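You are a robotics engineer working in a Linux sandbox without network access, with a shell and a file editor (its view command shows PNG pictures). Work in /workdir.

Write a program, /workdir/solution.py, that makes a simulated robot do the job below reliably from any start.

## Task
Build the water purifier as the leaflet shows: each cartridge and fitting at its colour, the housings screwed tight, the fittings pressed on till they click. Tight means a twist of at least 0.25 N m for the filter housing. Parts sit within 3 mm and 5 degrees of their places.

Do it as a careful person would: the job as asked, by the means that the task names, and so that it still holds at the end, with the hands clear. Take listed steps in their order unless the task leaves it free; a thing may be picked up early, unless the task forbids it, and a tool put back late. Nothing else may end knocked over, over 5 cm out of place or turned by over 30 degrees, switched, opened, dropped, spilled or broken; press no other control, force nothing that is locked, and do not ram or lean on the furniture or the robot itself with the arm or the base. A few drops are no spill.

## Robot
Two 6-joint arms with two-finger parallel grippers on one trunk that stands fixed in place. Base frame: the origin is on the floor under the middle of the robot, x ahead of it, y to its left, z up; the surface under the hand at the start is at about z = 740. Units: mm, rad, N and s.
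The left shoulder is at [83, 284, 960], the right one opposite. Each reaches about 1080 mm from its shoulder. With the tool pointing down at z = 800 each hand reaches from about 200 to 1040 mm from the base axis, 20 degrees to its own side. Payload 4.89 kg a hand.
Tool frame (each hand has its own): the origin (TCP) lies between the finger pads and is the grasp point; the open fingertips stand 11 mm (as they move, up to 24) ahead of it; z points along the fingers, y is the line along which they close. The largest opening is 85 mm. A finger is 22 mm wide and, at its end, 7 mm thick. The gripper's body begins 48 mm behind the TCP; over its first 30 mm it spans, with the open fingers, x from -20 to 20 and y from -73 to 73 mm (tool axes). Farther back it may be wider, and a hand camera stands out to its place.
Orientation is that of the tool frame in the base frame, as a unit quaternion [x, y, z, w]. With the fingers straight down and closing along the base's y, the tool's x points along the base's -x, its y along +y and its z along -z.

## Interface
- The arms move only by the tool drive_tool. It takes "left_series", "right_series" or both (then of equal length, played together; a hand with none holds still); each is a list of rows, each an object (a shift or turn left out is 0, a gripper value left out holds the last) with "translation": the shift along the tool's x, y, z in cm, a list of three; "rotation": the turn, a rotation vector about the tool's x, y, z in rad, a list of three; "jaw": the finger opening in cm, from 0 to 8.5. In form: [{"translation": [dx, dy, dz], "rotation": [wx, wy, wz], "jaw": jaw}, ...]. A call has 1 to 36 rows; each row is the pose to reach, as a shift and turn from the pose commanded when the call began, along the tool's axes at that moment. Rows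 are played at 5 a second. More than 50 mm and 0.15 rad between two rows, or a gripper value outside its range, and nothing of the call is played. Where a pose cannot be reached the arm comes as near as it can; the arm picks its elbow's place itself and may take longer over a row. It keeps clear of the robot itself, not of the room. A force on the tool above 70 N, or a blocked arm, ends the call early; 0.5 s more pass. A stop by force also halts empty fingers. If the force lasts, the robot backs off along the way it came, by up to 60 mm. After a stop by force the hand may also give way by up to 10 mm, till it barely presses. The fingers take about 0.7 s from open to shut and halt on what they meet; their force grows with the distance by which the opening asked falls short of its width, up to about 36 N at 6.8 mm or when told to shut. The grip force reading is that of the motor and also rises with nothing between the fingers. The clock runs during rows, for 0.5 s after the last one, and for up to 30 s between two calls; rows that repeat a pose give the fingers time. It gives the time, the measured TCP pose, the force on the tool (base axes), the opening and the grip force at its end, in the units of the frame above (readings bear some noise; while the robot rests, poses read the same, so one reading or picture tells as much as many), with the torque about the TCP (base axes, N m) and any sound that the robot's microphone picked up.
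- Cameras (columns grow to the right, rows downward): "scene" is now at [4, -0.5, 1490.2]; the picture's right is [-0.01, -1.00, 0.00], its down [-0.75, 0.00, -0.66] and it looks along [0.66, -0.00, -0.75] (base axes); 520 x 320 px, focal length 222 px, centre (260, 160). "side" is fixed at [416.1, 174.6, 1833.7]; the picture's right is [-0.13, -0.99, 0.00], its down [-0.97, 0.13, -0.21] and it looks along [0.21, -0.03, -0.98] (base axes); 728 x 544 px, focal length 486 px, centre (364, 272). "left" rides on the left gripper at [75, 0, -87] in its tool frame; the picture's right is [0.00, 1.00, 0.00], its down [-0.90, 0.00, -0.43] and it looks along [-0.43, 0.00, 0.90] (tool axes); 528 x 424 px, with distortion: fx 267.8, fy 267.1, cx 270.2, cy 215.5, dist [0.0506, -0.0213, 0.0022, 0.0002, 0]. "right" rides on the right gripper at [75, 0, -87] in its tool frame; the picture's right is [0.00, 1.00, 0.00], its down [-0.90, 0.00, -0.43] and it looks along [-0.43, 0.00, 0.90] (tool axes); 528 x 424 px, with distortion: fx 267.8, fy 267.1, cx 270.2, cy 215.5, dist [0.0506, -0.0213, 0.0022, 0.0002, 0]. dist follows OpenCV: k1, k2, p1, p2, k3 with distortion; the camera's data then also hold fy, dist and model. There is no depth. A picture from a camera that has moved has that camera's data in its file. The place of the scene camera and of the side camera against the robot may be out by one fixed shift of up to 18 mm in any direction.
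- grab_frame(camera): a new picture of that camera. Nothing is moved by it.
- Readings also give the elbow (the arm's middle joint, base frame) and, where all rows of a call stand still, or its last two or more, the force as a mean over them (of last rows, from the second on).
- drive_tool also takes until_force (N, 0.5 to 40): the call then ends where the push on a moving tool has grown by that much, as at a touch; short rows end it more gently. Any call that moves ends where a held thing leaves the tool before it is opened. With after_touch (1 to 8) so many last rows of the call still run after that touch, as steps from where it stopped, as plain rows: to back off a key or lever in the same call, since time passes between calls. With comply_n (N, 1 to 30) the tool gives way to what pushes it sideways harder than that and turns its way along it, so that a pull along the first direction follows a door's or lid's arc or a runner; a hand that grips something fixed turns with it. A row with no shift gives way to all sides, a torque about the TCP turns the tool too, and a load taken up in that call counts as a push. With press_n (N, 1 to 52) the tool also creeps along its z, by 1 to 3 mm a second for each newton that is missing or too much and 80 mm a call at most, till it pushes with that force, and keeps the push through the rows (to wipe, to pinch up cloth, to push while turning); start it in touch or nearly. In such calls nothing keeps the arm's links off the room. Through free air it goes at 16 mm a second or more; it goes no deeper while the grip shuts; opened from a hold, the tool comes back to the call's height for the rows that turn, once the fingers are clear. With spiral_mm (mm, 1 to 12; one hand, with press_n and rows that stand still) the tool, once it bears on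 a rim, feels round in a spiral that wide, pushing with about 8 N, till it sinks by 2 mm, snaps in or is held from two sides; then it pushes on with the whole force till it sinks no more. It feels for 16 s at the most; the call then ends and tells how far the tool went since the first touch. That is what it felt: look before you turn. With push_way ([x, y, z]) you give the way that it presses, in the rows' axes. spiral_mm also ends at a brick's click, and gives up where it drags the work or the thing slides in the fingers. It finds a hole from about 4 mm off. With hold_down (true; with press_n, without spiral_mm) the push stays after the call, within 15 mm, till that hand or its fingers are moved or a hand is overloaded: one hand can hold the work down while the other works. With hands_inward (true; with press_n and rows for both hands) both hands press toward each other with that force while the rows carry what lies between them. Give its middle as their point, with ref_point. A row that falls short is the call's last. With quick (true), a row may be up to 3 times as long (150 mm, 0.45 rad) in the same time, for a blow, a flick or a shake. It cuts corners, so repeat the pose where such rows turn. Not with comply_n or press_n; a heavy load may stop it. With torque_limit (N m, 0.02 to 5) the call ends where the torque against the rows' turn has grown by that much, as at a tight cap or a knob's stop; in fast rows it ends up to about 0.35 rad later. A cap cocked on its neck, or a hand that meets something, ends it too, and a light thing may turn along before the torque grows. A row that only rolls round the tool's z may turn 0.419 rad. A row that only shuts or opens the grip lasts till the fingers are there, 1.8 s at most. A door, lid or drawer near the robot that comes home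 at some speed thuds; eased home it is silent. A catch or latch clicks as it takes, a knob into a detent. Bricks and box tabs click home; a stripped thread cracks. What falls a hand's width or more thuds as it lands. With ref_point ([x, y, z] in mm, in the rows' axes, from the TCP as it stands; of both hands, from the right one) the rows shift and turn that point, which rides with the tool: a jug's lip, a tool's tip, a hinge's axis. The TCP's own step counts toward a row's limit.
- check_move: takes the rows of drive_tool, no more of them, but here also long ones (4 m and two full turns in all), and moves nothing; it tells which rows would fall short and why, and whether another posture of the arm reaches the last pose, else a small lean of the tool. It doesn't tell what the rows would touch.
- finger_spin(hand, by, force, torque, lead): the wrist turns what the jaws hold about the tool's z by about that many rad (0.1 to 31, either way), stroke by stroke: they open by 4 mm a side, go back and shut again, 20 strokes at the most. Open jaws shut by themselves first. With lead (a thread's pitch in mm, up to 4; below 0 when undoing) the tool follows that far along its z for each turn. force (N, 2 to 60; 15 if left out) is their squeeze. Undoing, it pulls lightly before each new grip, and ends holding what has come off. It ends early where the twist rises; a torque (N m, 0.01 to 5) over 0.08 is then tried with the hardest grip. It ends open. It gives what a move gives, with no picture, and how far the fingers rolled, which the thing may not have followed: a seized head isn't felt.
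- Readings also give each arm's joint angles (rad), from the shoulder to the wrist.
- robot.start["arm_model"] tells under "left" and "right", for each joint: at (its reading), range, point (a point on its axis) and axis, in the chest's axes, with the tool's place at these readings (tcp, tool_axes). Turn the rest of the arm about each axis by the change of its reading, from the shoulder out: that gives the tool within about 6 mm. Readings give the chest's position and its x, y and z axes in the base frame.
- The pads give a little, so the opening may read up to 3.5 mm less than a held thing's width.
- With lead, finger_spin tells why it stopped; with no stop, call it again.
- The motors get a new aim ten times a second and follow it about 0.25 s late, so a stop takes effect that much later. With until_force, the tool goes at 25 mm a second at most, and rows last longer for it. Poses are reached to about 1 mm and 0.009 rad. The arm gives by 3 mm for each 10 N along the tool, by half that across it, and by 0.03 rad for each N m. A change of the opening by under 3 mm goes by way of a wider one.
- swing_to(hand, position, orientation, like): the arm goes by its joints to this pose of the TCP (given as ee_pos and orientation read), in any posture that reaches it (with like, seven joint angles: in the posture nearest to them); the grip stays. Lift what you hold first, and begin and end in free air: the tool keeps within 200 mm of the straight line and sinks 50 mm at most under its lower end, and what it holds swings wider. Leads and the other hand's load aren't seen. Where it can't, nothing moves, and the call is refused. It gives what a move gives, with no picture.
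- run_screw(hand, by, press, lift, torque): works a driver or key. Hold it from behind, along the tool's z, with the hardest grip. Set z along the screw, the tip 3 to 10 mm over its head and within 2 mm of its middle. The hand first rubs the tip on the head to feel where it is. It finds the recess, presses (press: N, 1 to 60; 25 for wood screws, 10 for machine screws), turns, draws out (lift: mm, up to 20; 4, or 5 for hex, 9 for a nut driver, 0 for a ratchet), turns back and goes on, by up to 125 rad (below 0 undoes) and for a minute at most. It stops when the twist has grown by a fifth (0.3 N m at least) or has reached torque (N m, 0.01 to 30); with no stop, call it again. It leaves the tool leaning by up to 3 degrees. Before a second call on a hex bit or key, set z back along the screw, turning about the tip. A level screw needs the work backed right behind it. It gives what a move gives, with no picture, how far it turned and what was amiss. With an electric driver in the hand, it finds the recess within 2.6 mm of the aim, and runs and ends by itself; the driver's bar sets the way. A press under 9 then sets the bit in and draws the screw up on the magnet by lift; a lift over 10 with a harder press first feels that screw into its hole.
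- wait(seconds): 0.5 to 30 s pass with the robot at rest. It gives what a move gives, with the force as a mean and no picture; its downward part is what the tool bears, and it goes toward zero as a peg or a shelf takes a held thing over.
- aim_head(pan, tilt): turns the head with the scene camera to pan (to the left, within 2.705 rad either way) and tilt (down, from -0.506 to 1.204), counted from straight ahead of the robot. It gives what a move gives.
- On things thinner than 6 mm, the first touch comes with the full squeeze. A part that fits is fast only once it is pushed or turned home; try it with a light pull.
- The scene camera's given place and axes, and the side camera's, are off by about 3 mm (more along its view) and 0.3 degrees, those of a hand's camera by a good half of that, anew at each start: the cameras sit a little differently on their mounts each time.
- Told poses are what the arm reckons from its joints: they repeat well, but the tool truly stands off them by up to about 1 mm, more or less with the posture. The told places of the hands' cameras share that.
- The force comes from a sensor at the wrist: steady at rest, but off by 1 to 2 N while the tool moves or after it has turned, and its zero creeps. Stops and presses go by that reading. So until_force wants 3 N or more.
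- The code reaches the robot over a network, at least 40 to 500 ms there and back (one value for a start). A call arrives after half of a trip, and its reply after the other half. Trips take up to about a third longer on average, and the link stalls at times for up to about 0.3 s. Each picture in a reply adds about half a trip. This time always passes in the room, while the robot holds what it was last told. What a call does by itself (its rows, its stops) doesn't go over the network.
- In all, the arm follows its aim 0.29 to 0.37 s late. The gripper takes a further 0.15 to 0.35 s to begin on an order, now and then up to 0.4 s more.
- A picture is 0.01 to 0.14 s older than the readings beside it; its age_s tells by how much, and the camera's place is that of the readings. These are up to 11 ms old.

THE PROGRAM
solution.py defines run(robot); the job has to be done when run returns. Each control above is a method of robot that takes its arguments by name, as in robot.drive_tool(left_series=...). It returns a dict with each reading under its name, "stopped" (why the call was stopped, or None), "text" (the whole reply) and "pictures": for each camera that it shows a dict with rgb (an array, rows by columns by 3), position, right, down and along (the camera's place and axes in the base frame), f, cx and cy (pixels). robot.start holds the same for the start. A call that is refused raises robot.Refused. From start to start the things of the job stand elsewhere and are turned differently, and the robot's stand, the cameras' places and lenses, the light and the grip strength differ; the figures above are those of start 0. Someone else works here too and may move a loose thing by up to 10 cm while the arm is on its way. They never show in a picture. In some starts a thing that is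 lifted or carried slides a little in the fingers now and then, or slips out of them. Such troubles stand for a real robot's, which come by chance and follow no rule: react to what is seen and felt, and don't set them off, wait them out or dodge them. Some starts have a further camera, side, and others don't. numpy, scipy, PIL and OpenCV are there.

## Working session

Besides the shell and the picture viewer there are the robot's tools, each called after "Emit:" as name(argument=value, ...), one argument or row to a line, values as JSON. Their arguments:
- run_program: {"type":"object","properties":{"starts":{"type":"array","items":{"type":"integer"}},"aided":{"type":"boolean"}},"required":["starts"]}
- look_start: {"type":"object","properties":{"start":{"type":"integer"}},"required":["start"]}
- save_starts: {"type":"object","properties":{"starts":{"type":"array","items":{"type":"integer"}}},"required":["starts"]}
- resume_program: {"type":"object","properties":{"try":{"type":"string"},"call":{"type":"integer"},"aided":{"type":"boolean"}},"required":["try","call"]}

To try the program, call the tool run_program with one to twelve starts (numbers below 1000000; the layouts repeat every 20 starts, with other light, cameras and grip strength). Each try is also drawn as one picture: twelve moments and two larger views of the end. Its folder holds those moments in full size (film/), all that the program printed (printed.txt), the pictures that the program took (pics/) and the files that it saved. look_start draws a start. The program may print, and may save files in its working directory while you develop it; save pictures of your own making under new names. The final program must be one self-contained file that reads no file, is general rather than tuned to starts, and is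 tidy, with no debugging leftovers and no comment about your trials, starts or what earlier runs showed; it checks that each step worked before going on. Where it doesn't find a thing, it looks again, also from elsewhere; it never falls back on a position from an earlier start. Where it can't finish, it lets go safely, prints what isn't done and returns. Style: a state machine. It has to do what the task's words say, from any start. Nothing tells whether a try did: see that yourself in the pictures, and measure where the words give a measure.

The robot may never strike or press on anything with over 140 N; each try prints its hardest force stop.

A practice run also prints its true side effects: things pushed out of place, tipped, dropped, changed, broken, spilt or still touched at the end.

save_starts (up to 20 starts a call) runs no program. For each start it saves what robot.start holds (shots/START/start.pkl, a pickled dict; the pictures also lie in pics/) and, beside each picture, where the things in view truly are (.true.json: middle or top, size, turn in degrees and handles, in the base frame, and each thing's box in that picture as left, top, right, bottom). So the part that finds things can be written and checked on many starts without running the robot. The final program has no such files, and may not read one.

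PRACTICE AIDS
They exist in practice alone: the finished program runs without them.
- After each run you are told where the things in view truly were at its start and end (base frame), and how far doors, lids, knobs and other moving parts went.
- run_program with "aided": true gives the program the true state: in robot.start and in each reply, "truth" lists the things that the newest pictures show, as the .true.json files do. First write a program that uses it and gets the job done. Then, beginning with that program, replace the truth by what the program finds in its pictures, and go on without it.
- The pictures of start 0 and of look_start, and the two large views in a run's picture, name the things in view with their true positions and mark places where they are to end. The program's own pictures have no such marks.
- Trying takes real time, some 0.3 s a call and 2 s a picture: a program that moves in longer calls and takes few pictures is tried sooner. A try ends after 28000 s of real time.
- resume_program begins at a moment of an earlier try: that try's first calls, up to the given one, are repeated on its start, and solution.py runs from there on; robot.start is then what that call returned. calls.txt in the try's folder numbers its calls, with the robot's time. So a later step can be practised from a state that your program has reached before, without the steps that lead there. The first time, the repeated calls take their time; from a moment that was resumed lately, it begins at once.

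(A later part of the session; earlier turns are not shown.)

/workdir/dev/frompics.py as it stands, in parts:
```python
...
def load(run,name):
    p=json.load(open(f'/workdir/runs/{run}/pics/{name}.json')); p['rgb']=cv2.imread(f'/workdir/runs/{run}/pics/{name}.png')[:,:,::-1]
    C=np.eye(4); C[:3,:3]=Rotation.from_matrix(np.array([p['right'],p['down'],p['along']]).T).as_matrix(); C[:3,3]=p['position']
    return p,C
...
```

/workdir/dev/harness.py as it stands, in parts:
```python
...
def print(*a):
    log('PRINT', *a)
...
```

Emit:
run_program(
  starts=[310,311,312,313,314,315,316,317,318,319,320,325],
)

```text
start 310: the program ran to its end; ended at 872 s after 385 calls; force stops 0; side effects: none; picture: runs/049_start310/film.png
truly, at the start (base frame, mm): purifier base middle [632.0, -141.0, 768.0], turned -164.0 degrees; sealing ring middle [536.0, 222.0, 754.0], turned -89.0 degrees; sediment cartridge middle [879.0, -577.0, 785.0], turned -34.0 degrees; top bung middle [691.0, 347.0, 750.0], turned -20.0 degrees; sealing ring middle [537.0, 132.0, 754.0], turned -89.0 degrees; carbon cartridge middle [818.0, -384.0, 785.0], turned -98.0 degrees; top bung middle [545.0, 335.0, 750.0], turned -131.0 degrees; sealing ring middle [537.0, 42.0, 754.0], turned -89.0 degrees; membrane cartridge middle [713.0, -532.0, 789.0], turned -62.0 degrees; top bung middle [459.0, 157.0, 750.0], turned -102.0 degrees; filter housing middle [875.0, 250.0, 797.0], turned -113.0 degrees; filter housing middle [746.0, 213.0, 801.0], turned -59.0 degrees; filter housing middle [757.0, 93.0, 801.0], turned -74.0 degrees; inlet elbow middle [450.0, -178.0, 756.0], turned -87.0 degrees; pressure gauge middle [551.0, -603.0, 758.0], turned -137.0 degrees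; tap knob middle [562.0, -293.0, 753.0], turned -145.0 degrees
truly, at the end (base frame, mm): purifier base middle [631.0, -140.0, 768.0], turned -164.0 degrees; sealing ring middle [721.0, -146.0, 773.0], turned -118.0 degrees; sediment cartridge middle [721.0, -146.0, 829.0], turned -4.0 degrees; top bung middle [640.0, -170.0, 874.0], turned -65.0 degrees; sealing ring middle [639.0, -169.0, 773.0], turned -119.0 degrees; carbon cartridge middle [640.0, -169.0, 829.0], turned -82.0 degrees; top bung middle [721.0, -145.0, 874.0], turned -176.0 degrees; sealing ring middle [559.0, -192.0, 773.0], turned -118.0 degrees; membrane cartridge middle [559.0, -192.0, 829.0], turned -32.0 degrees; top bung middle [559.0, -192.0, 874.0], turned -131.0 degrees; filter housing middle [558.0, -192.0, 832.0], turned -150.0 degrees; filter housing middle [639.0, -169.0, 832.0], turned -95.0 degrees; filter housing middle [720.0, -146.0, 832.0], turned -96.0 degrees; inlet elbow middle [721.0, -73.0, 789.0], turned -166.0 degrees; pressure gauge middle [653.0, -92.0, 787.0], turned -162.0 degrees; tap knob middle [587.0, -111.0, 786.0], turned 155.0 degrees
done: sealing ring
done: sealing ring
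done: sealing ring
done: sediment cartridge
done: carbon cartridge
done: membrane cartridge
done: top bung
done: top bung
done: top bung
the housing bears 0.62 N m
done: filter housing
the housing bears 0.61 N m
done: filter housing
the housing bears 0.56 N m
done: filter housing
done: tap knob
done: pressure gauge
done: spout
done: inlet elbow

start 311: the program ran to its end; ended at 795 s after 380 calls; force stops 0; side effects: none; picture: runs/049_start311/film.png
truly, at the start (base frame, mm): purifier base middle [599.0, 47.0, 768.0], turned 4.0 degrees; sealing ring middle [483.0, 430.0, 754.0], turned -90.0 degrees; sediment cartridge middle [825.0, -359.0, 785.0], turned 89.0 degrees; top bung middle [767.0, 427.0, 750.0], turned 121.0 degrees; sealing ring middle [483.0, 340.0, 754.0], turned -90.0 degrees; carbon cartridge middle [665.0, -166.0, 789.0], turned 149.0 degrees; top bung middle [455.0, 514.0, 750.0], turned -6.0 degrees; sealing ring middle [483.0, 250.0, 754.0], turned -90.0 degrees; membrane cartridge middle [794.0, -220.0, 785.0], turned 69.0 degrees; top bung middle [640.0, 182.0, 750.0], turned 150.0 degrees; filter housing middle [704.0, 446.0, 801.0], turned 174.0 degrees; filter housing middle [589.0, 382.0, 801.0], turned -130.0 degrees; filter housing middle [637.0, 265.0, 801.0], turned -144.0 degrees; inlet elbow middle [548.0, -205.0, 760.0], turned 172.0 degrees; pressure gauge middle [723.0, -144.0, 758.0], turned -94.0 degrees; tap knob middle [399.0, -181.0, 753.0], turned 62.0 degrees
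truly, at the end (base frame, mm): purifier base middle [598.0, 48.0, 768.0], turned 4.0 degrees; sealing ring middle [596.0, 77.0, 773.0], turned -131.0 degrees; sediment cartridge middle [512.0, 72.0, 829.0], turned 123.0 degrees; top bung middle [596.0, 78.0, 874.0], turned 80.0 degrees; sealing ring middle [512.0, 71.0, 773.0], turned -116.0 degrees; carbon cartridge middle [596.0, 77.0, 829.0], turned 169.0 degrees; top bung middle [513.0, 72.0, 874.0], turned -62.0 degrees; sealing ring middle [680.0, 84.0, 773.0], turned -101.0 degrees; membrane cartridge middle [680.0, 84.0, 829.0], turned 87.0 degrees; top bung middle [680.0, 84.0, 874.0], turned 139.0 degrees; filter housing middle [512.0, 71.0, 832.0], turned 125.0 degrees; filter housing middle [596.0, 77.0, 832.0], turned -163.0 degrees; filter housing middle [680.0, 84.0, 832.0], turned -161.0 degrees; inlet elbow middle [497.0, 0.0, 789.0], turned 3.0 degrees; pressure gauge middle [568.0, 5.0, 787.0], turned 7.0 degrees; tap knob middle [635.0, 10.0, 786.0], turned 140.0 degrees
done: sealing ring
done: sealing ring
done: sealing ring
done: sediment cartridge
done: carbon cartridge
done: membrane cartridge
done: top bung
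done: top bung
done: top bung
the housing bears 0.59 N m
done: filter housing
the housing bears 0.60 N m
done: filter housing
the housing bears 0.52 N m
done: filter housing
done: tap knob
done: pressure gauge
done: spout
done: inlet elbow

start 312: the program ran to its end; ended at 901 s after 416 calls; force stops 0; side effects: none; picture: runs/049_start312/film.png
truly, at the start (base frame, mm): purifier base middle [793.0, -67.0, 768.0], turned -84.0 degrees; sealing ring middle [609.0, 329.0, 754.0], turned -85.0 degrees; sediment cartridge middle [795.0, -456.0, 789.0], turned 123.0 degrees; top bung middle [630.0, 3.0, 750.0], turned 113.0 degrees; sealing ring middle [617.0, 240.0, 754.0], turned -85.0 degrees; carbon cartridge middle [778.0, -252.0, 789.0], turned 102.0 degrees; top bung middle [641.0, 52.0, 750.0], turned 108.0 degrees; sealing ring middle [625.0, 151.0, 754.0], turned -85.0 degrees; membrane cartridge middle [856.0, -340.0, 789.0], turned 123.0 degrees; top bung middle [830.0, 392.0, 754.0], turned -131.0 degrees; filter housing middle [761.0, 342.0, 801.0], turned 43.0 degrees; filter housing middle [702.0, 256.0, 801.0], turned 171.0 degrees; filter housing middle [832.0, 183.0, 801.0], turned -72.0 degrees; inlet elbow middle [733.0, -466.0, 760.0], turned -71.0 degrees; pressure gauge middle [633.0, -230.0, 758.0], turned -170.0 degrees; tap knob middle [578.0, -122.0, 753.0], turned 23.0 degrees
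truly, at the end (base frame, mm): purifier base middle [792.0, -67.0, 768.0], turned -85.0 degrees; sealing ring middle [814.0, 20.0, 773.0], turned -110.0 degrees; sediment cartridge middle [813.0, 20.0, 829.0], turned 157.0 degrees; top bung middle [814.0, 19.0, 874.0], turned 119.0 degrees; sealing ring middle [831.0, -148.0, 773.0], turned -110.0 degrees; carbon cartridge middle [822.0, -63.0, 829.0], turned 123.0 degrees; top bung middle [822.0, -63.0, 874.0], turned 99.0 degrees; sealing ring middle [822.0, -64.0, 773.0], turned -111.0 degrees; membrane cartridge middle [830.0, -147.0, 829.0], turned 143.0 degrees; top bung middle [830.0, -147.0, 874.0], turned -171.0 degrees; filter housing middle [822.0, -64.0, 832.0], turned -4.0 degrees; filter housing middle [830.0, -147.0, 832.0], turned 155.0 degrees; filter housing middle [814.0, 20.0, 832.0], turned -90.0 degrees; inlet elbow middle [743.0, 34.0, 789.0], turned -86.0 degrees; pressure gauge middle [749.0, -36.0, 787.0], turned -83.0 degrees; tap knob middle [756.0, -104.0, 786.0], turned 14.0 degrees
done: sealing ring
done: sealing ring
done: sealing ring
done: sediment cartridge
done: carbon cartridge
done: membrane cartridge
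done: top bung
done: top bung
done: top bung
the housing bears 0.63 N m
done: filter housing
the housing bears 0.39 N m
done: filter housing
the housing bears 0.50 N m
done: filter housing
done: tap knob
done: pressure gauge
done: spout
done: inlet elbow

start 313: the program ran to its end; ended at 1441 s after 598 calls; force stops 0; side effects: none; picture: runs/049_start313/film.png
truly, at the start (base frame, mm): purifier base middle [563.0, -173.0, 768.0], turned -175.0 degrees; sealing ring middle [416.0, 264.0, 754.0], turned -89.0 degrees; sediment cartridge middle [577.0, -601.0, 785.0], turned 4.0 degrees; top bung middle [595.0, 392.0, 750.0], turned 166.0 degrees; sealing ring middle [418.0, 174.0, 754.0], turned -89.0 degrees; carbon cartridge middle [586.0, -314.0, 789.0], turned 162.0 degrees; top bung middle [665.0, 245.0, 754.0], turned 69.0 degrees; sealing ring middle [420.0, 84.0, 754.0], turned -89.0 degrees; membrane cartridge middle [588.0, -501.0, 789.0], turned -108.0 degrees; top bung middle [446.0, -44.0, 750.0], turned -20.0 degrees; filter housing middle [577.0, 267.0, 801.0], turned -112.0 degrees; filter housing middle [643.0, 116.0, 801.0], turned -169.0 degrees; filter housing middle [554.0, 83.0, 801.0], turned 105.0 degrees; inlet elbow middle [701.0, -397.0, 756.0], turned 88.0 degrees; pressure gauge middle [493.0, -604.0, 754.0], turned -90.0 degrees; tap knob middle [366.0, -311.0, 757.0], turned 76.0 degrees
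truly, at the end (base frame, mm): purifier base middle [562.0, -173.0, 768.0], turned -175.0 degrees; sealing ring middle [481.0, -210.0, 773.0], turned -127.0 degrees; sediment cartridge middle [649.0, -196.0, 829.0], turned 38.0 degrees; top bung middle [566.0, -203.0, 874.0], turned 107.0 degrees; sealing ring middle [648.0, -196.0, 773.0], turned -114.0 degrees; carbon cartridge middle [565.0, -203.0, 829.0], turned 168.0 degrees; top bung middle [481.0, -210.0, 874.0], turned 168.0 degrees; sealing ring middle [565.0, -203.0, 773.0], turned -98.0 degrees; membrane cartridge middle [481.0, -210.0, 829.0], turned -58.0 degrees; top bung middle [649.0, -197.0, 874.0], turned -44.0 degrees; filter housing middle [481.0, -210.0, 832.0], turned -159.0 degrees; filter housing middle [565.0, -203.0, 832.0], turned 158.0 degrees; filter housing middle [648.0, -196.0, 832.0], turned 74.0 degrees; inlet elbow middle [663.0, -124.0, 789.0], turned -173.0 degrees; pressure gauge middle [593.0, -131.0, 787.0], turned -175.0 degrees; tap knob middle [525.0, -136.0, 786.0], turned 68.0 degrees
done: sealing ring
done: sealing ring
done: sealing ring
done: sediment cartridge
done: carbon cartridge
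done: membrane cartridge
done: top bung
done: top bung
done: top bung
a sealing ring has left its seat
grasp: the fingers met something
a top bung has left its seat
done: sealing ring
done: top bung
a sealing ring has left its seat
grasp: the fingers met something
a top bung has left its seat
done: sealing ring
done: top bung
the housing bears 0.55 N m
done: filter housing
a sealing ring has left its seat
done: sealing ring
the housing bears 0.60 N m
done: filter housing
the housing bears 0.53 N m
done: filter housing
done: tap knob
done: pressure gauge
done: spout
done: inlet elbow

start 314: the program ran to its end; ended at 928 s after 416 calls; force stops 0; side effects: none; picture: runs/049_start314/film.png
truly, at the start (base frame, mm): purifier base middle [549.0, 45.0, 768.0], turned -96.0 degrees; sealing ring middle [433.0, 430.0, 754.0], turned -90.0 degrees; sediment cartridge middle [769.0, -410.0, 785.0], turned 176.0 degrees; top bung middle [710.0, 364.0, 750.0], turned -92.0 degrees; sealing ring middle [433.0, 340.0, 754.0], turned -90.0 degrees; carbon cartridge middle [632.0, -261.0, 789.0], turned 39.0 degrees; top bung middle [348.0, 461.0, 752.0], turned -95.0 degrees; sealing ring middle [433.0, 250.0, 754.0], turned -90.0 degrees; membrane cartridge middle [597.0, -362.0, 789.0], turned -128.0 degrees; top bung middle [364.0, 287.0, 751.0], turned -47.0 degrees; filter housing middle [585.0, 449.0, 801.0], turned 142.0 degrees; filter housing middle [633.0, 340.0, 801.0], turned -90.0 degrees; filter housing middle [633.0, 250.0, 801.0], turned -90.0 degrees; inlet elbow middle [368.0, -231.0, 756.0], turned 171.0 degrees; pressure gauge middle [413.0, -7.0, 754.0], turned 20.0 degrees; tap knob middle [399.0, -66.0, 753.0], turned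 117.0 degrees
truly, at the end (base frame, mm): purifier base middle [547.0, 46.0, 768.0], turned -96.0 degrees; sealing ring middle [567.0, -40.0, 773.0], turned -141.0 degrees; sediment cartridge middle [587.0, 127.0, 829.0], turned -146.0 degrees; top bung middle [577.0, 43.0, 874.0], turned -143.0 degrees; sealing ring middle [586.0, 127.0, 773.0], turned -111.0 degrees; carbon cartridge middle [577.0, 44.0, 829.0], turned 63.0 degrees; top bung middle [568.0, -40.0, 874.0], turned 50.0 degrees; sealing ring middle [577.0, 43.0, 773.0], turned -112.0 degrees; membrane cartridge middle [568.0, -41.0, 829.0], turned -90.0 degrees; top bung middle [586.0, 127.0, 874.0], turned -67.0 degrees; filter housing middle [567.0, -41.0, 832.0], turned 99.0 degrees; filter housing middle [586.0, 126.0, 832.0], turned -121.0 degrees; filter housing middle [577.0, 43.0, 832.0], turned -104.0 degrees; inlet elbow middle [519.0, 155.0, 789.0], turned -98.0 degrees; pressure gauge middle [511.0, 84.0, 787.0], turned -96.0 degrees; tap knob middle [503.0, 17.0, 786.0], turned 66.0 degrees
done: sealing ring
done: sealing ring
done: sealing ring
done: sediment cartridge
done: carbon cartridge
done: membrane cartridge
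done: top bung
done: top bung
done: top bung
the housing bears 0.78 N m
done: filter housing
the housing bears 0.52 N m
done: filter housing
the housing bears 0.52 N m
done: filter housing
done: tap knob
done: pressure gauge
done: spout
done: inlet elbow

start 315: the program ran to its end; ended at 822 s after 385 calls; force stops 0; side effects: none; picture: runs/049_start315/film.png
truly, at the start (base frame, mm): purifier base middle [518.0, -65.0, 768.0], turned -94.0 degrees; sealing ring middle [429.0, 328.0, 754.0], turned -91.0 degrees; sediment cartridge middle [782.0, -494.0, 785.0], turned -148.0 degrees; top bung middle [545.0, 275.0, 754.0], turned -127.0 degrees; sealing ring middle [427.0, 238.0, 754.0], turned -91.0 degrees; carbon cartridge middle [590.0, -283.0, 789.0], turned 129.0 degrees; top bung middle [673.0, 52.0, 750.0], turned 18.0 degrees; sealing ring middle [426.0, 148.0, 754.0], turned -91.0 degrees; membrane cartridge middle [656.0, -362.0, 789.0], turned 44.0 degrees; top bung middle [785.0, 195.0, 750.0], turned 124.0 degrees; filter housing middle [553.0, 466.0, 797.0], turned 16.0 degrees; filter housing middle [627.0, 235.0, 801.0], turned -91.0 degrees; filter housing middle [595.0, 152.0, 801.0], turned 27.0 degrees; inlet elbow middle [382.0, -159.0, 756.0], turned 35.0 degrees; pressure gauge middle [419.0, -370.0, 758.0], turned -107.0 degrees; tap knob middle [514.0, -549.0, 753.0], turned -22.0 degrees
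truly, at the end (base frame, mm): purifier base middle [517.0, -64.0, 768.0], turned -95.0 degrees; sealing ring middle [539.0, -150.0, 773.0], turned -140.0 degrees; sediment cartridge middle [555.0, 18.0, 829.0], turned -109.0 degrees; top bung middle [548.0, -67.0, 874.0], turned -147.0 degrees; sealing ring middle [554.0, 17.0, 773.0], turned -111.0 degrees; carbon cartridge middle [548.0, -66.0, 829.0], turned 154.0 degrees; top bung middle [555.0, 18.0, 874.0], turned 13.0 degrees; sealing ring middle [547.0, -67.0, 773.0], turned -112.0 degrees; membrane cartridge middle [540.0, -150.0, 829.0], turned 69.0 degrees; top bung middle [540.0, -150.0, 874.0], turned 88.0 degrees; filter housing middle [554.0, 17.0, 832.0], turned -42.0 degrees; filter housing middle [547.0, -66.0, 832.0], turned -119.0 degrees; filter housing middle [539.0, -150.0, 832.0], turned 15.0 degrees; inlet elbow middle [486.0, 44.0, 789.0], turned -95.0 degrees; pressure gauge middle [480.0, -26.0, 787.0], turned -96.0 degrees; tap knob middle [474.0, -94.0, 786.0], turned 18.0 degrees
done: sealing ring
done: sealing ring
done: sealing ring
done: sediment cartridge
done: carbon cartridge
done: membrane cartridge
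done: top bung
done: top bung
done: top bung
the housing bears 0.65 N m
done: filter housing
the housing bears 0.54 N m
done: filter housing
the housing bears 0.41 N m
done: filter housing
done: tap knob
done: pressure gauge
done: spout
done: inlet elbow

start 316: the program ran to its end; ended at 803 s after 381 calls; force stops 0; side effects: none; picture: runs/049_start316/film.png
truly, at the start (base frame, mm): purifier base middle [507.0, -11.0, 768.0], turned -17.0 degrees; sealing ring middle [423.0, 364.0, 754.0], turned -93.0 degrees; sediment cartridge middle [620.0, -509.0, 785.0], turned 159.0 degrees; top bung middle [716.0, 303.0, 750.0], turned 42.0 degrees; sealing ring middle [418.0, 275.0, 754.0], turned -93.0 degrees; carbon cartridge middle [654.0, -205.0, 789.0], turned 178.0 degrees; top bung middle [472.0, 157.0, 754.0], turned -51.0 degrees; sealing ring middle [412.0, 185.0, 754.0], turned -93.0 degrees; membrane cartridge middle [654.0, -339.0, 789.0], turned -39.0 degrees; top bung middle [637.0, 497.0, 750.0], turned 95.0 degrees; filter housing middle [642.0, 346.0, 801.0], turned 112.0 degrees; filter housing middle [617.0, 263.0, 801.0], turned -93.0 degrees; filter housing middle [557.0, 186.0, 801.0], turned 86.0 degrees; inlet elbow middle [525.0, -394.0, 760.0], turned -2.0 degrees; pressure gauge middle [442.0, -193.0, 758.0], turned -58.0 degrees; tap knob middle [580.0, -250.0, 757.0], turned 22.0 degrees
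truly, at the end (base frame, mm): purifier base middle [507.0, -10.0, 768.0], turned -19.0 degrees; sealing ring middle [597.0, -10.0, 773.0], turned -128.0 degrees; sediment cartridge middle [437.0, 46.0, 829.0], turned -140.0 degrees; top bung middle [518.0, 17.0, 874.0], turned 8.0 degrees; sealing ring middle [438.0, 46.0, 773.0], turned -113.0 degrees; carbon cartridge middle [518.0, 18.0, 829.0], turned -156.0 degrees; top bung middle [596.0, -10.0, 874.0], turned -71.0 degrees; sealing ring middle [518.0, 18.0, 773.0], turned -112.0 degrees; membrane cartridge middle [597.0, -10.0, 829.0], turned -13.0 degrees; top bung middle [437.0, 46.0, 874.0], turned 38.0 degrees; filter housing middle [438.0, 46.0, 832.0], turned 70.0 degrees; filter housing middle [597.0, -9.0, 832.0], turned -122.0 degrees; filter housing middle [517.0, 18.0, 832.0], turned 58.0 degrees; inlet elbow middle [395.0, -13.0, 789.0], turned -21.0 degrees; pressure gauge middle [462.0, -37.0, 787.0], turned -18.0 degrees; tap knob middle [526.0, -59.0, 786.0], turned 64.0 degrees
done: sealing ring
done: sealing ring
done: sealing ring
done: sediment cartridge
done: carbon cartridge
done: membrane cartridge
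done: top bung
done: top bung
done: top bung
the housing bears 0.64 N m
done: filter housing
the housing bears 0.78 N m
done: filter housing
the housing bears 0.91 N m
done: filter housing
done: tap knob
done: pressure gauge
done: spout
done: inlet elbow

start 317: the program ran to its end; ended at 749 s after 381 calls; force stops 0; side effects: none; picture: runs/049_start317/film.png
truly, at the start (base frame, mm): purifier base middle [637.0, -162.0, 768.0], turned -98.0 degrees; sealing ring middle [483.0, 230.0, 754.0], turned -90.0 degrees; sediment cartridge middle [527.0, -568.0, 789.0], turned -42.0 degrees; top bung middle [580.0, 271.0, 754.0], turned -86.0 degrees; sealing ring middle [483.0, 140.0, 754.0], turned -90.0 degrees; carbon cartridge middle [646.0, -355.0, 789.0], turned 83.0 degrees; top bung middle [413.0, -47.0, 750.0], turned -180.0 degrees; sealing ring middle [483.0, 50.0, 754.0], turned -90.0 degrees; membrane cartridge middle [665.0, -455.0, 789.0], turned -176.0 degrees; top bung middle [467.0, -95.0, 750.0], turned -38.0 degrees; filter housing middle [582.0, 179.0, 801.0], turned -127.0 degrees; filter housing middle [711.0, 132.0, 801.0], turned -123.0 degrees; filter housing middle [665.0, 39.0, 801.0], turned 45.0 degrees; inlet elbow middle [476.0, -247.0, 756.0], turned -131.0 degrees; pressure gauge middle [443.0, -456.0, 758.0], turned -52.0 degrees; tap knob middle [448.0, -153.0, 753.0], turned 60.0 degrees
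truly, at the end (base frame, mm): purifier base middle [634.0, -163.0, 768.0], turned -99.0 degrees; sealing ring middle [664.0, -168.0, 773.0], turned -114.0 degrees; sediment cartridge middle [677.0, -84.0, 829.0], turned 13.0 degrees; top bung middle [651.0, -252.0, 874.0], turned 169.0 degrees; sealing ring middle [677.0, -85.0, 773.0], turned -99.0 degrees; carbon cartridge middle [663.0, -168.0, 829.0], turned 105.0 degrees; top bung middle [663.0, -168.0, 874.0], turned 147.0 degrees; sealing ring middle [650.0, -250.0, 773.0], turned -129.0 degrees; membrane cartridge middle [650.0, -251.0, 829.0], turned -155.0 degrees; top bung middle [677.0, -84.0, 874.0], turned -61.0 degrees; filter housing middle [677.0, -85.0, 832.0], turned -158.0 degrees; filter housing middle [650.0, -251.0, 832.0], turned -139.0 degrees; filter housing middle [663.0, -168.0, 832.0], turned 28.0 degrees; inlet elbow middle [611.0, -53.0, 789.0], turned -101.0 degrees; pressure gauge middle [600.0, -123.0, 787.0], turned -98.0 degrees; tap knob middle [589.0, -190.0, 786.0], turned 52.0 degrees
done: sealing ring
done: sealing ring
done: sealing ring
done: sediment cartridge
done: carbon cartridge
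done: membrane cartridge
done: top bung
done: top bung
done: top bung
the housing bears 0.54 N m
done: filter housing
the housing bears 0.53 N m
done: filter housing
the housing bears 0.56 N m
done: filter housing
done: tap knob
done: pressure gauge
done: spout
done: inlet elbow

start 318: the program ran to its end; ended at 881 s after 413 calls; force stops 0; side effects: none; picture: runs/049_start318/film.png
truly, at the start (base frame, mm): purifier base middle [592.0, 8.0, 768.0], turned 170.0 degrees; sealing ring middle [481.0, 374.0, 754.0], turned -90.0 degrees; sediment cartridge middle [482.0, -289.0, 789.0], turned 82.0 degrees; top bung middle [599.0, 395.0, 754.0], turned -73.0 degrees; sealing ring middle [482.0, 284.0, 754.0], turned -90.0 degrees; carbon cartridge middle [733.0, -143.0, 785.0], turned 151.0 degrees; top bung middle [623.0, 161.0, 754.0], turned -154.0 degrees; sealing ring middle [482.0, 194.0, 754.0], turned -90.0 degrees; membrane cartridge middle [643.0, -269.0, 789.0], turned 138.0 degrees; top bung middle [397.0, 251.0, 752.0], turned -91.0 degrees; filter housing middle [672.0, 505.0, 797.0], turned -59.0 degrees; filter housing middle [857.0, 370.0, 797.0], turned -63.0 degrees; filter housing middle [792.0, 272.0, 797.0], turned 100.0 degrees; inlet elbow middle [672.0, -400.0, 760.0], turned 33.0 degrees; pressure gauge middle [663.0, -449.0, 758.0], turned 173.0 degrees; tap knob middle [744.0, -403.0, 753.0], turned 24.0 degrees
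truly, at the end (base frame, mm): purifier base middle [592.0, 9.0, 768.0], turned 170.0 degrees; sealing ring middle [586.0, -21.0, 773.0], turned -132.0 degrees; sediment cartridge middle [670.0, -35.0, 829.0], turned 102.0 degrees; top bung middle [670.0, -35.0, 874.0], turned -112.0 degrees; sealing ring middle [669.0, -35.0, 773.0], turned -114.0 degrees; carbon cartridge middle [587.0, -20.0, 829.0], turned 171.0 degrees; top bung middle [587.0, -20.0, 874.0], turned -163.0 degrees; sealing ring middle [504.0, -6.0, 773.0], turned -115.0 degrees; membrane cartridge middle [504.0, -6.0, 829.0], turned 173.0 degrees; top bung middle [505.0, -6.0, 874.0], turned -44.0 degrees; filter housing middle [504.0, -6.0, 832.0], turned -120.0 degrees; filter housing middle [587.0, -21.0, 832.0], turned -113.0 degrees; filter housing middle [669.0, -35.0, 832.0], turned 68.0 degrees; inlet elbow middle [702.0, 30.0, 789.0], turned 169.0 degrees; pressure gauge middle [632.0, 42.0, 787.0], turned 171.0 degrees; tap knob middle [565.0, 54.0, 786.0], turned -2.0 degrees
done: sealing ring
done: sealing ring
done: sealing ring
done: sediment cartridge
done: carbon cartridge
done: membrane cartridge
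done: top bung
done: top bung
done: top bung
the housing bears 0.57 N m
done: filter housing
the housing bears 0.60 N m
done: filter housing
the housing bears 0.55 N m
done: filter housing
done: tap knob
done: pressure gauge
done: spout
done: inlet elbow

start 319: the program ran to its end; ended at 1075 s after 468 calls; force stops 0; side effects: none; picture: runs/049_start319/film.png
truly, at the start (base frame, mm): purifier base middle [837.0, -67.0, 768.0], turned -88.0 degrees; sealing ring middle [633.0, 330.0, 754.0], turned -90.0 degrees; sediment cartridge middle [941.0, -536.0, 785.0], turned -120.0 degrees; top bung middle [585.0, 18.0, 750.0], turned -72.0 degrees; sealing ring middle [633.0, 240.0, 754.0], turned -90.0 degrees; carbon cartridge middle [845.0, -302.0, 789.0], turned -4.0 degrees; top bung middle [959.0, 201.0, 750.0], turned -9.0 degrees; sealing ring middle [633.0, 150.0, 754.0], turned -90.0 degrees; membrane cartridge middle [810.0, -363.0, 789.0], turned 93.0 degrees; top bung middle [617.0, -90.0, 750.0], turned -44.0 degrees; filter housing middle [945.0, 283.0, 797.0], turned 58.0 degrees; filter housing middle [749.0, 186.0, 801.0], turned -156.0 degrees; filter housing middle [833.0, 150.0, 801.0], turned -90.0 degrees; inlet elbow middle [720.0, -565.0, 756.0], turned 152.0 degrees; pressure gauge middle [845.0, -446.0, 758.0], turned -22.0 degrees; tap knob middle [778.0, -582.0, 753.0], turned 166.0 degrees
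truly, at the end (base frame, mm): purifier base middle [836.0, -67.0, 768.0], turned -89.0 degrees; sealing ring middle [868.0, -150.0, 773.0], turned -134.0 degrees; sediment cartridge middle [865.0, 18.0, 829.0], turned -88.0 degrees; top bung middle [865.0, 17.0, 874.0], turned -86.0 degrees; sealing ring middle [864.0, 18.0, 773.0], turned -101.0 degrees; carbon cartridge middle [867.0, -66.0, 829.0], turned 13.0 degrees; top bung middle [869.0, -150.0, 874.0], turned -37.0 degrees; sealing ring middle [866.0, -66.0, 773.0], turned -104.0 degrees; membrane cartridge middle [869.0, -150.0, 829.0], turned 109.0 degrees; top bung middle [868.0, -66.0, 874.0], turned -43.0 degrees; filter housing middle [868.0, -150.0, 832.0], turned 28.0 degrees; filter housing middle [864.0, 18.0, 832.0], turned -176.0 degrees; filter housing middle [866.0, -66.0, 832.0], turned -126.0 degrees; inlet elbow middle [794.0, 37.0, 789.0], turned -91.0 degrees; pressure gauge middle [795.0, -34.0, 787.0], turned -89.0 degrees; tap knob middle [797.0, -102.0, 786.0], turned -161.0 degrees
done: sealing ring
done: sealing ring
done: sealing ring
done: sediment cartridge
done: carbon cartridge
done: membrane cartridge
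done: top bung
done: top bung
done: top bung
the housing bears 0.48 N m
done: filter housing
lift: stopped in row 4 (left hand): the held thing left the tool; the commanded pose is now the measured one
the housing bears 0.48 N m
done: filter housing
the housing bears 0.49 N m
done: filter housing
done: tap knob
done: pressure gauge
the spout has popped off
done: spout
the inlet elbow has popped off
done: inlet elbow

start 320: the program ran to its end; ended at 946 s after 384 calls; force stops 0; side effects: none; picture: runs/049_start320/film.png
truly, at the start (base frame, mm): purifier base middle [670.0, 44.0, 768.0], turned -96.0 degrees; sealing ring middle [583.0, 430.0, 754.0], turned -90.0 degrees; sediment cartridge middle [678.0, -341.0, 789.0], turned -142.0 degrees; top bung middle [492.0, 265.0, 750.0], turned -3.0 degrees; sealing ring middle [583.0, 340.0, 754.0], turned -90.0 degrees; carbon cartridge middle [702.0, -194.0, 789.0], turned -66.0 degrees; top bung middle [528.0, 37.0, 750.0], turned -106.0 degrees; sealing ring middle [583.0, 250.0, 754.0], turned -90.0 degrees; membrane cartridge middle [810.0, -284.0, 789.0], turned 77.0 degrees; top bung middle [821.0, 55.0, 750.0], turned 159.0 degrees; filter housing middle [746.0, 429.0, 801.0], turned 162.0 degrees; filter housing middle [894.0, 392.0, 797.0], turned -177.0 degrees; filter housing middle [763.0, 315.0, 801.0], turned 135.0 degrees; inlet elbow middle [568.0, -206.0, 760.0], turned -131.0 degrees; pressure gauge middle [940.0, -232.0, 754.0], turned 48.0 degrees; tap knob middle [552.0, -56.0, 753.0], turned 41.0 degrees
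truly, at the end (base frame, mm): purifier base middle [669.0, 46.0, 768.0], turned -99.0 degrees; sealing ring middle [699.0, 41.0, 773.0], turned -129.0 degrees; sediment cartridge middle [711.0, 124.0, 829.0], turned -105.0 degrees; top bung middle [699.0, 43.0, 874.0], turned -27.0 degrees; sealing ring middle [711.0, 124.0, 773.0], turned -114.0 degrees; carbon cartridge middle [699.0, 42.0, 829.0], turned -46.0 degrees; top bung middle [711.0, 125.0, 874.0], turned -115.0 degrees; sealing ring middle [686.0, -41.0, 773.0], turned -114.0 degrees; membrane cartridge middle [686.0, -42.0, 829.0], turned 97.0 degrees; top bung middle [686.0, -41.0, 874.0], turned 149.0 degrees; filter housing middle [699.0, 42.0, 832.0], turned 130.0 degrees; filter housing middle [712.0, 125.0, 832.0], turned 151.0 degrees; filter housing middle [686.0, -42.0, 832.0], turned 117.0 degrees; inlet elbow middle [646.0, 156.0, 789.0], turned -100.0 degrees; pressure gauge middle [635.0, 86.0, 787.0], turned -98.0 degrees; tap knob middle [625.0, 19.0, 786.0], turned 48.0 degrees
done: sealing ring
done: sealing ring
done: sealing ring
done: sediment cartridge
done: carbon cartridge
done: membrane cartridge
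done: top bung
done: top bung
done: top bung
the housing bears 0.56 N m
done: filter housing
the housing bears 0.86 N m
done: filter housing
the housing bears 0.76 N m
done: filter housing
done: tap knob
done: pressure gauge
done: spout
done: inlet elbow

start 325: the program ran to its end; ended at 802 s after 396 calls; force stops 0; side effects: none; picture: runs/049_start325/film.png
truly, at the start (base frame, mm): purifier base middle [566.0, -45.0, 768.0], turned 0.0 degrees; sealing ring middle [483.0, 380.0, 754.0], turned -90.0 degrees; sediment cartridge middle [536.0, -408.0, 789.0], turned -101.0 degrees; top bung middle [401.0, 239.0, 750.0], turned -29.0 degrees; sealing ring middle [483.0, 290.0, 754.0], turned -90.0 degrees; carbon cartridge middle [568.0, -231.0, 789.0], turned -108.0 degrees; top bung middle [398.0, 313.0, 750.0], turned -145.0 degrees; sealing ring middle [483.0, 200.0, 754.0], turned -90.0 degrees; membrane cartridge middle [644.0, -277.0, 789.0], turned 51.0 degrees; top bung middle [569.0, 88.0, 750.0], turned 107.0 degrees; filter housing middle [791.0, 371.0, 797.0], turned -148.0 degrees; filter housing middle [662.0, 318.0, 801.0], turned 144.0 degrees; filter housing middle [659.0, 193.0, 801.0], turned -34.0 degrees; inlet elbow middle [677.0, -211.0, 760.0], turned 47.0 degrees; pressure gauge middle [759.0, -413.0, 755.0], turned -85.0 degrees; tap knob middle [421.0, -328.0, 757.0], turned -57.0 degrees
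truly, at the end (base frame, mm): purifier base middle [565.0, -43.0, 768.0], turned 0.0 degrees; sealing ring middle [566.0, -14.0, 773.0], turned -135.0 degrees; sediment cartridge middle [481.0, -13.0, 829.0], turned -57.0 degrees; top bung middle [651.0, -13.0, 874.0], turned -60.0 degrees; sealing ring middle [482.0, -14.0, 773.0], turned -120.0 degrees; carbon cartridge middle [566.0, -13.0, 829.0], turned -93.0 degrees; top bung middle [566.0, -13.0, 874.0], turned -175.0 degrees; sealing ring middle [649.0, -13.0, 773.0], turned -106.0 degrees; membrane cartridge middle [650.0, -13.0, 829.0], turned 81.0 degrees; top bung middle [481.0, -13.0, 874.0], turned 108.0 degrees; filter housing middle [650.0, -13.0, 832.0], turned 175.0 degrees; filter housing middle [566.0, -13.0, 832.0], turned 105.0 degrees; filter housing middle [482.0, -13.0, 832.0], turned -42.0 degrees; inlet elbow middle [461.0, -83.0, 789.0], turned 0.0 degrees; pressure gauge middle [531.0, -83.0, 787.0], turned 1.0 degrees; tap knob middle [599.0, -83.0, 786.0], turned -72.0 degrees
done: sealing ring
done: sealing ring
done: sealing ring
done: sediment cartridge
done: carbon cartridge
done: membrane cartridge
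done: top bung
done: top bung
done: top bung
the housing bears 0.54 N m
done: filter housing
the housing bears 0.84 N m
done: filter housing
the housing bears 0.58 N m
done: filter housing
done: tap knob
done: pressure gauge
done: spout
done: inlet elbow
```

```bash
cd /workdir; python - <<'E'
import json,glob,os
import numpy as np
o=[]
for f in sorted(glob.glob('/workdir/runs/049_start313/pics/*.json')):
    n=os.path.basename(f)[:-5]
    if 'true' in n or not 150<int(n[:3])<500: continue
    p=json.load(open(f)); o.append(f"{n}{np.round(p['position']).astype(int).tolist()}".replace(' ','').replace('_left','L').replace('_right','R'))
print(' '.join(o))
E
```

```text
151R[576,-252,1010] 156L[519,345,1008] 158L[518,391,893] 164L[522,-145,1027] 166L[522,-143,1009] 170L[521,-145,1019] 172L[687,329,1006] 175L[644,318,898] 180L[515,-144,1030] 182L[512,-142,1011] 187L[513,-143,1018] 190R[532,-104,1106] 192R[487,-244,1105] 196L[349,349,1203] 197R[620,-190,1200] 199L[640,349,1202] 200R[349,-180,1201] 202L[619,110,1203] 203R[349,-480,1202] 205L[349,79,1202] 206R[640,-481,1202] 210R[532,-105,1105] 212R[487,-244,1106] 215R[378,-40,959] 217R[375,-99,872] 222R[451,-142,1106] 224R[406,-282,1106] 226R[533,-105,1107] 228R[487,-245,1107] 231L[324,319,1218] 232R[595,-220,1216] 235L[614,320,1217] 236R[324,-211,1216] 238L[593,80,1218] 239R[325,-510,1216] 241L[325,48,1220] 242R[614,-510,1215] 247R[618,-487,1003] 249R[573,-487,891] 251R[566,-615,1035] 254R[567,-614,904] 259R[294,-46,823] 261R[295,-44,800] 265R[270,-44,801] 268R[478,-45,1035] 270R[479,-44,906] 275R[394,-78,828] 277R[394,-78,803] 281R[369,-85,804] 284R[456,19,1006] 286R[446,-25,893] 291R[422,-164,1028] 293R[423,-163,1009] 297R[424,-164,1018] 299R[533,-103,1106] 301R[487,-244,1106] 305L[299,290,1232] 306R[570,-251,1229] 308L[590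,290,1233] 309R[299,-240,1231] 311L[569,49,1232] 312R[300,-540,1232] 314L[300,21,1232] 315R[590,-540,1232] 319R[532,-105,1106] 321R[486,-245,1106] 324R[409,-70,966] 326R[375,-101,872] 330R[450,-141,1106] 332R[405,-281,1107] 334R[532,-104,1107] 337R[486,-245,1106] 340L[374,380,1187] 341R[645,-162,1185] 343L[665,379,1186] 344R[375,-150,1187] 346L[646,139,1188] 347R[375,-451,1186] 349L[374,111,1187] 350R[664,-451,1187] 355R[669,-245,1030] 357R[625,-245,916] 362R[468,-20,932] 364R[468,-21,907] 368R[469,-36,916] 372R[339,53,926] 374R[328,19,794] 380R[531,-235,1041] 382R[531,-234,1020] 386R[525,-231,1030] 389R[533,-105,1107] 391R[487,-244,1106] 394R[466,84,1029] 396R[489,44,988] 401R[574,-203,1110] 403R[573,-204,1090] 408R[575,-204,1029] 411R[724,-204,1027] 441R[641,-272,1018] 443R[533,-105,1107] 445R[486,-245,1106] 449L[349,350,1202] 450R[620,-192,1200] 452L[638,350,1202] 453R[350,-180,1201] 455L[619,110,1204] 456R[350,-480,1202] 458L[350,79,1203] 459R[640,-480,1202] 462R[531,-106,1106] 464R[487,-244,1106] 466R[533,-105,1107] 468R[486,-244,1106] 471R[554,116,1027] 473R[577,78,988] 478R[490,-211,1110] 480R[490,-211,1089] 484R[491,-212,1031] 487R[640,-211,1027]
```

Emit:
save_starts(
  starts=[313],
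)

```text
shots/313: start.pkl, pics/000_scene.true.json, pics/000_right.true.json, pics/000_left.true.json, pics/000_side.true.json
```

```bash
cd /workdir; sed -n 90,208p src/30_view.py; sed -n 70,130p src/35_find.py
```

```text
    return np.exp(mode) * np.median(pixels[alike])


@dataclass
class Match:
    """A body's edge points beside the edges that a view shows for them."""
    view: View
    points: np.ndarray
    normals: np.ndarray
    found: np.ndarray
    weights: np.ndarray

    def errors(self, pose):
        return ((self.view.project(apply(pose, self.points)) - self.found) * self.normals).sum(1)


def contrast(step, tints):
    """How well colour steps from inside to outside suit their tints."""
    grey = step.mean(-1, keepdims=True)
    untinted = np.sqrt(grey[..., 0] ** 2 + 2 * ((step - grey) ** 2).sum(-1))
    return np.where(tints.any(-1), (step * tints).sum(-1), untinted)


def hidden_by(things, points, eye):
    sight = points + np.arange(2, 260, 6)[:, None, None] * unit(eye - points)
    hidden = np.zeros(len(points), bool)
    for thing in things:
        hidden |= thing.distance(sight, 2).min(0) < 1
    return hidden


def match_edges(view, body, pose, reach, others=(), masked=True):
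    rows = body.edges(apply(inverse(pose), view.eye))
    if masked:
        points = apply(pose, rows[:, :3])
        rows = rows[view.shows(points) & ~hidden_by(others, points, view.eye)]
    pixels, normals = view.normals(moved_edges(pose, rows))
    offsets = np.arange(-reach - 1.5, reach + 1.6, 0.5)
    line = pixels[:, None] + offsets[:, None] * normals[:, None]
    aside = normals[:, None, ::-1] * (1, -1)
    colours = view.sample(view.rgb, np.array([line - aside, line, line + aside])).mean(0)
    response = contrast(colours[:, :-4] - colours[:, 4:], rows[:, None, 9:])
    offsets, middle = offsets[3:-3], response[:, 1:-1]
    peaks = np.where((middle >= response[:, :-2]) & (middle >= response[:, 2:]), middle, 0)
    best = (peaks / (1 + (offsets / reach) ** 2)).argmax(1)
    index = np.arange(len(rows))
    before, top, after = (response[index, best + k] for k in range(3))
    where = offsets[best] + np.clip(0.25 * (after - before) / np.maximum(2 * top - before - after, 1e-6), -0.5, 0.5)
    weights = np.clip((peaks[index, best] - 0.025) / 0.06, 0, 1)
    return Match(view, rows[:, :3], normals, pixels + where[:, None] * normals, weights)


def robust_step(errors_of, weights, spread, stiffness, strayed):
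    """One Gauss-Newton solution that discounts outliers and is held near zero by a stiffness."""
    count = len(stiffness)
    errors = errors_of(np.zeros(count))
    slopes = np.stack([(errors_of(1e-3 * e) - errors) / 1e-3 for e in np.eye(count)], 1)
    step = np.zeros(count)
    for _ in range(6):
        weighted = slopes.T * weights / (1 + ((errors + slopes @ step) / spread) ** 2)
        step = -np.linalg.solve(weighted @ slopes + np.diag(stiffness), weighted @ errors + stiffness * strayed)
    return step


def freedom(shifts=(), turns=()):
    """The ways in which a fit may move a body: a step of 1 is 1 mm or 1 degree."""
    return np.array([[*v, 0, 0, 0] for v in shifts] + [[0, 0, 0, *deg(v)] for v in turns])


def fit(body, pose, views, ways, reaches=(6, 4, 2.5, 2), others=()):
    """Moves a body onto its edges in the views; gives the pose and the share of edges found there."""
    pivot = apply(pose, body.middle)
    total = np.zeros(len(ways))

    def pose_at(amounts):
        move = amounts @ ways
        return shift(pivot + move[:3]) @ turn(move[3:]) @ shift(-pivot) @ pose

    for reach in reaches:
        matches = [match_edges(view, body, pose_at(total), reach, others) for view in views]
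        weights = np.concatenate([m.weights for m in matches])
        if len(weights) < 12:
            return pose, 0.0

        def errors_of(step):
            return np.concatenate([m.errors(pose_at(total + step)) for m in matches])

        total = total + robust_step(errors_of, weights, reach / 4, np.full(len(ways), 0.02), total)
    return pose_at(total), float(np.mean(weights * np.exp(-0.5 * errors_of(0) ** 2)))


def calibrate(views, base):
    """Finds how a camera sits on its hand from views of the base and of the fingertips.
    Gives that pose and the share of edges that are found with it."""
    def arrange(amounts):
        mount = shift(amounts[:3]) @ CAMERA_MOUNT @ turn(deg(amounts[3:6]))
        for view in views:
            view.remount(mount)
        return mount, shift(amounts[6:9]) @ base @ turn(deg(amounts[9]) * Z)

    def pads_found(amounts):
        arrange(amounts)
        return sum(match_edges(view, PADS, view.tool, 3, masked=False).weights.mean() for view in views)

    offsets = np.mgrid[-8:9:2, -8:9:2, -5:6:5].reshape(3, -1).T
    total = max((np.r_[offset, [0] * 7] for offset in offsets), key=pads_found)
    stiffness = np.array([0.3] * 3 + [30] * 3 + [0.001, 0.001, 10, 0.001])
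    for reach in (9, 6, 4, 2, 2):
        pose = arrange(total)[1]
        on_base = [match_edges(view, BASE.body, pose, reach) for view in views]
        on_pads = [match_edges(view, PADS, view.tool, reach, masked=False) for view in views]
        weights = np.concatenate([m.weights for m in on_base + on_pads])

        def errors_of(step):
            pose = arrange(total + step)[1]
            return np.concatenate([m.errors(pose) for m in on_base] + [m.errors(m.view.tool) for m in on_pads])

        total = total + robust_step(errors_of, weights, reach / 4, stiffness, total)
    return arrange(total)[0], float(np.mean(weights * np.exp(-0.5 * errors_of(0) ** 2)))
    merit: float
    quality: float
    pose: np.ndarray


def has_heading(kind, pose):
    return not kind.round or bool(abs(pose[2, 2]) < 0.95)


def variants(kind, pose):
    """A guessed pose, and the turns of it that colour alone cannot tell from it."""
    step = 360
    if has_heading(kind, pose):
        step = 90 if kind.small else 180 if kind is HOUSING else 360
    middle = apply(pose, kind.body.middle)
    return [shift(middle) @ turn(deg(angle) * Z) @ shift(-middle) @ pose for angle in range(0, 360, step)]


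def postures(kind, pose):
    """All the ways in which a part might rest where it seems to have this pose."""
    middle, floor = apply(pose, kind.body.middle), apply(pose, kind.body.points)[:, 2].min()
    return [shift(middle[:2], floor) @ turn(deg(angle) * Z) @ rest
            for rest in kind.resting() for angle in range(0, 360, 60 if has_heading(kind, rest) else 360)]


def nearest_views(kind, pose, views):
    views = [view for view in views if view.shows(apply(pose, kind.body.points[::7])).mean() > 0.4]
    return sorted(views, key=lambda view: np.linalg.norm(view.eye - pose[:3, 3]))[:4]


def measure(kind, pose, views, others):
    """Fits a part that rests on level ground to the nearest views that show it."""
    views, body = nearest_views(kind, pose, views), kind.seen_at(pose).body
    return fit(body, pose, views, level_ways(kind, pose), (5, 3, 2), others) if views else (pose, 0.0)


def measure_aslant(kind, pose, views, others):
    """Fits a part that may lean on something, which takes two views."""
    views, body = nearest_views(kind, pose, views), kind.seen_at(pose).body
    return fit(body, pose, views, all_ways(kind, pose), (9, 9, 6, 4, 2.5, 2), others) if views[1:] else (pose, 0.0)


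def level_ways(kind, pose):
    return freedom([X, Y], [Z] * has_heading(kind, pose))


def all_ways(kind, pose):
    return freedom([X, Y, Z], pose[:3, :3].T[:2 if kind.round else 3])


def refit(body, pose, views, likely, unlikely, others=()):
    """Fits a body close to where it is expected.  A wider fit counts only where it is clearly better."""
    best = fit(body, pose, views, likely, (4, 2.5, 2), others)
    for ways, margin in ((likely, 0.05), (unlikely, 0.15)):
        if len(ways) and best[1] < 1 - margin:
            wider = fit(body, best[0], views, ways, (9, 6, 4, 2.5, 2), others)
            best = wider if wider[1] > best[1] + margin else best
    return best


def with_heading(kind, pose, views):
```

```bash
cd /workdir; cat > dev/raw.py <<'E'
import cv2, numpy as np, sys, glob
run=glob.glob('/workdir/runs/'+sys.argv[2])[0]; ims=[]
for n in sys.argv[3:]:
    f=glob.glob(f'{run}/pics/{int(n):03d}_*.png')[0]
    im=cv2.rotate(cv2.imread(f),cv2.ROTATE_180); cv2.putText(im,n,(5,20),0,0.6,(255,255,255),2); ims.append(im)
ims+=[ims[0]*0]*(-len(ims)%3)
cv2.imwrite(f'/workdir/pics/{sys.argv[1]}.png',np.vstack([np.hstack(ims[i:i+3]) for i in range(0,len(ims),3)]))
E
python dev/raw.py r313 049_start313 190 192 215 217 222 224
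```

```text
(no output)
```

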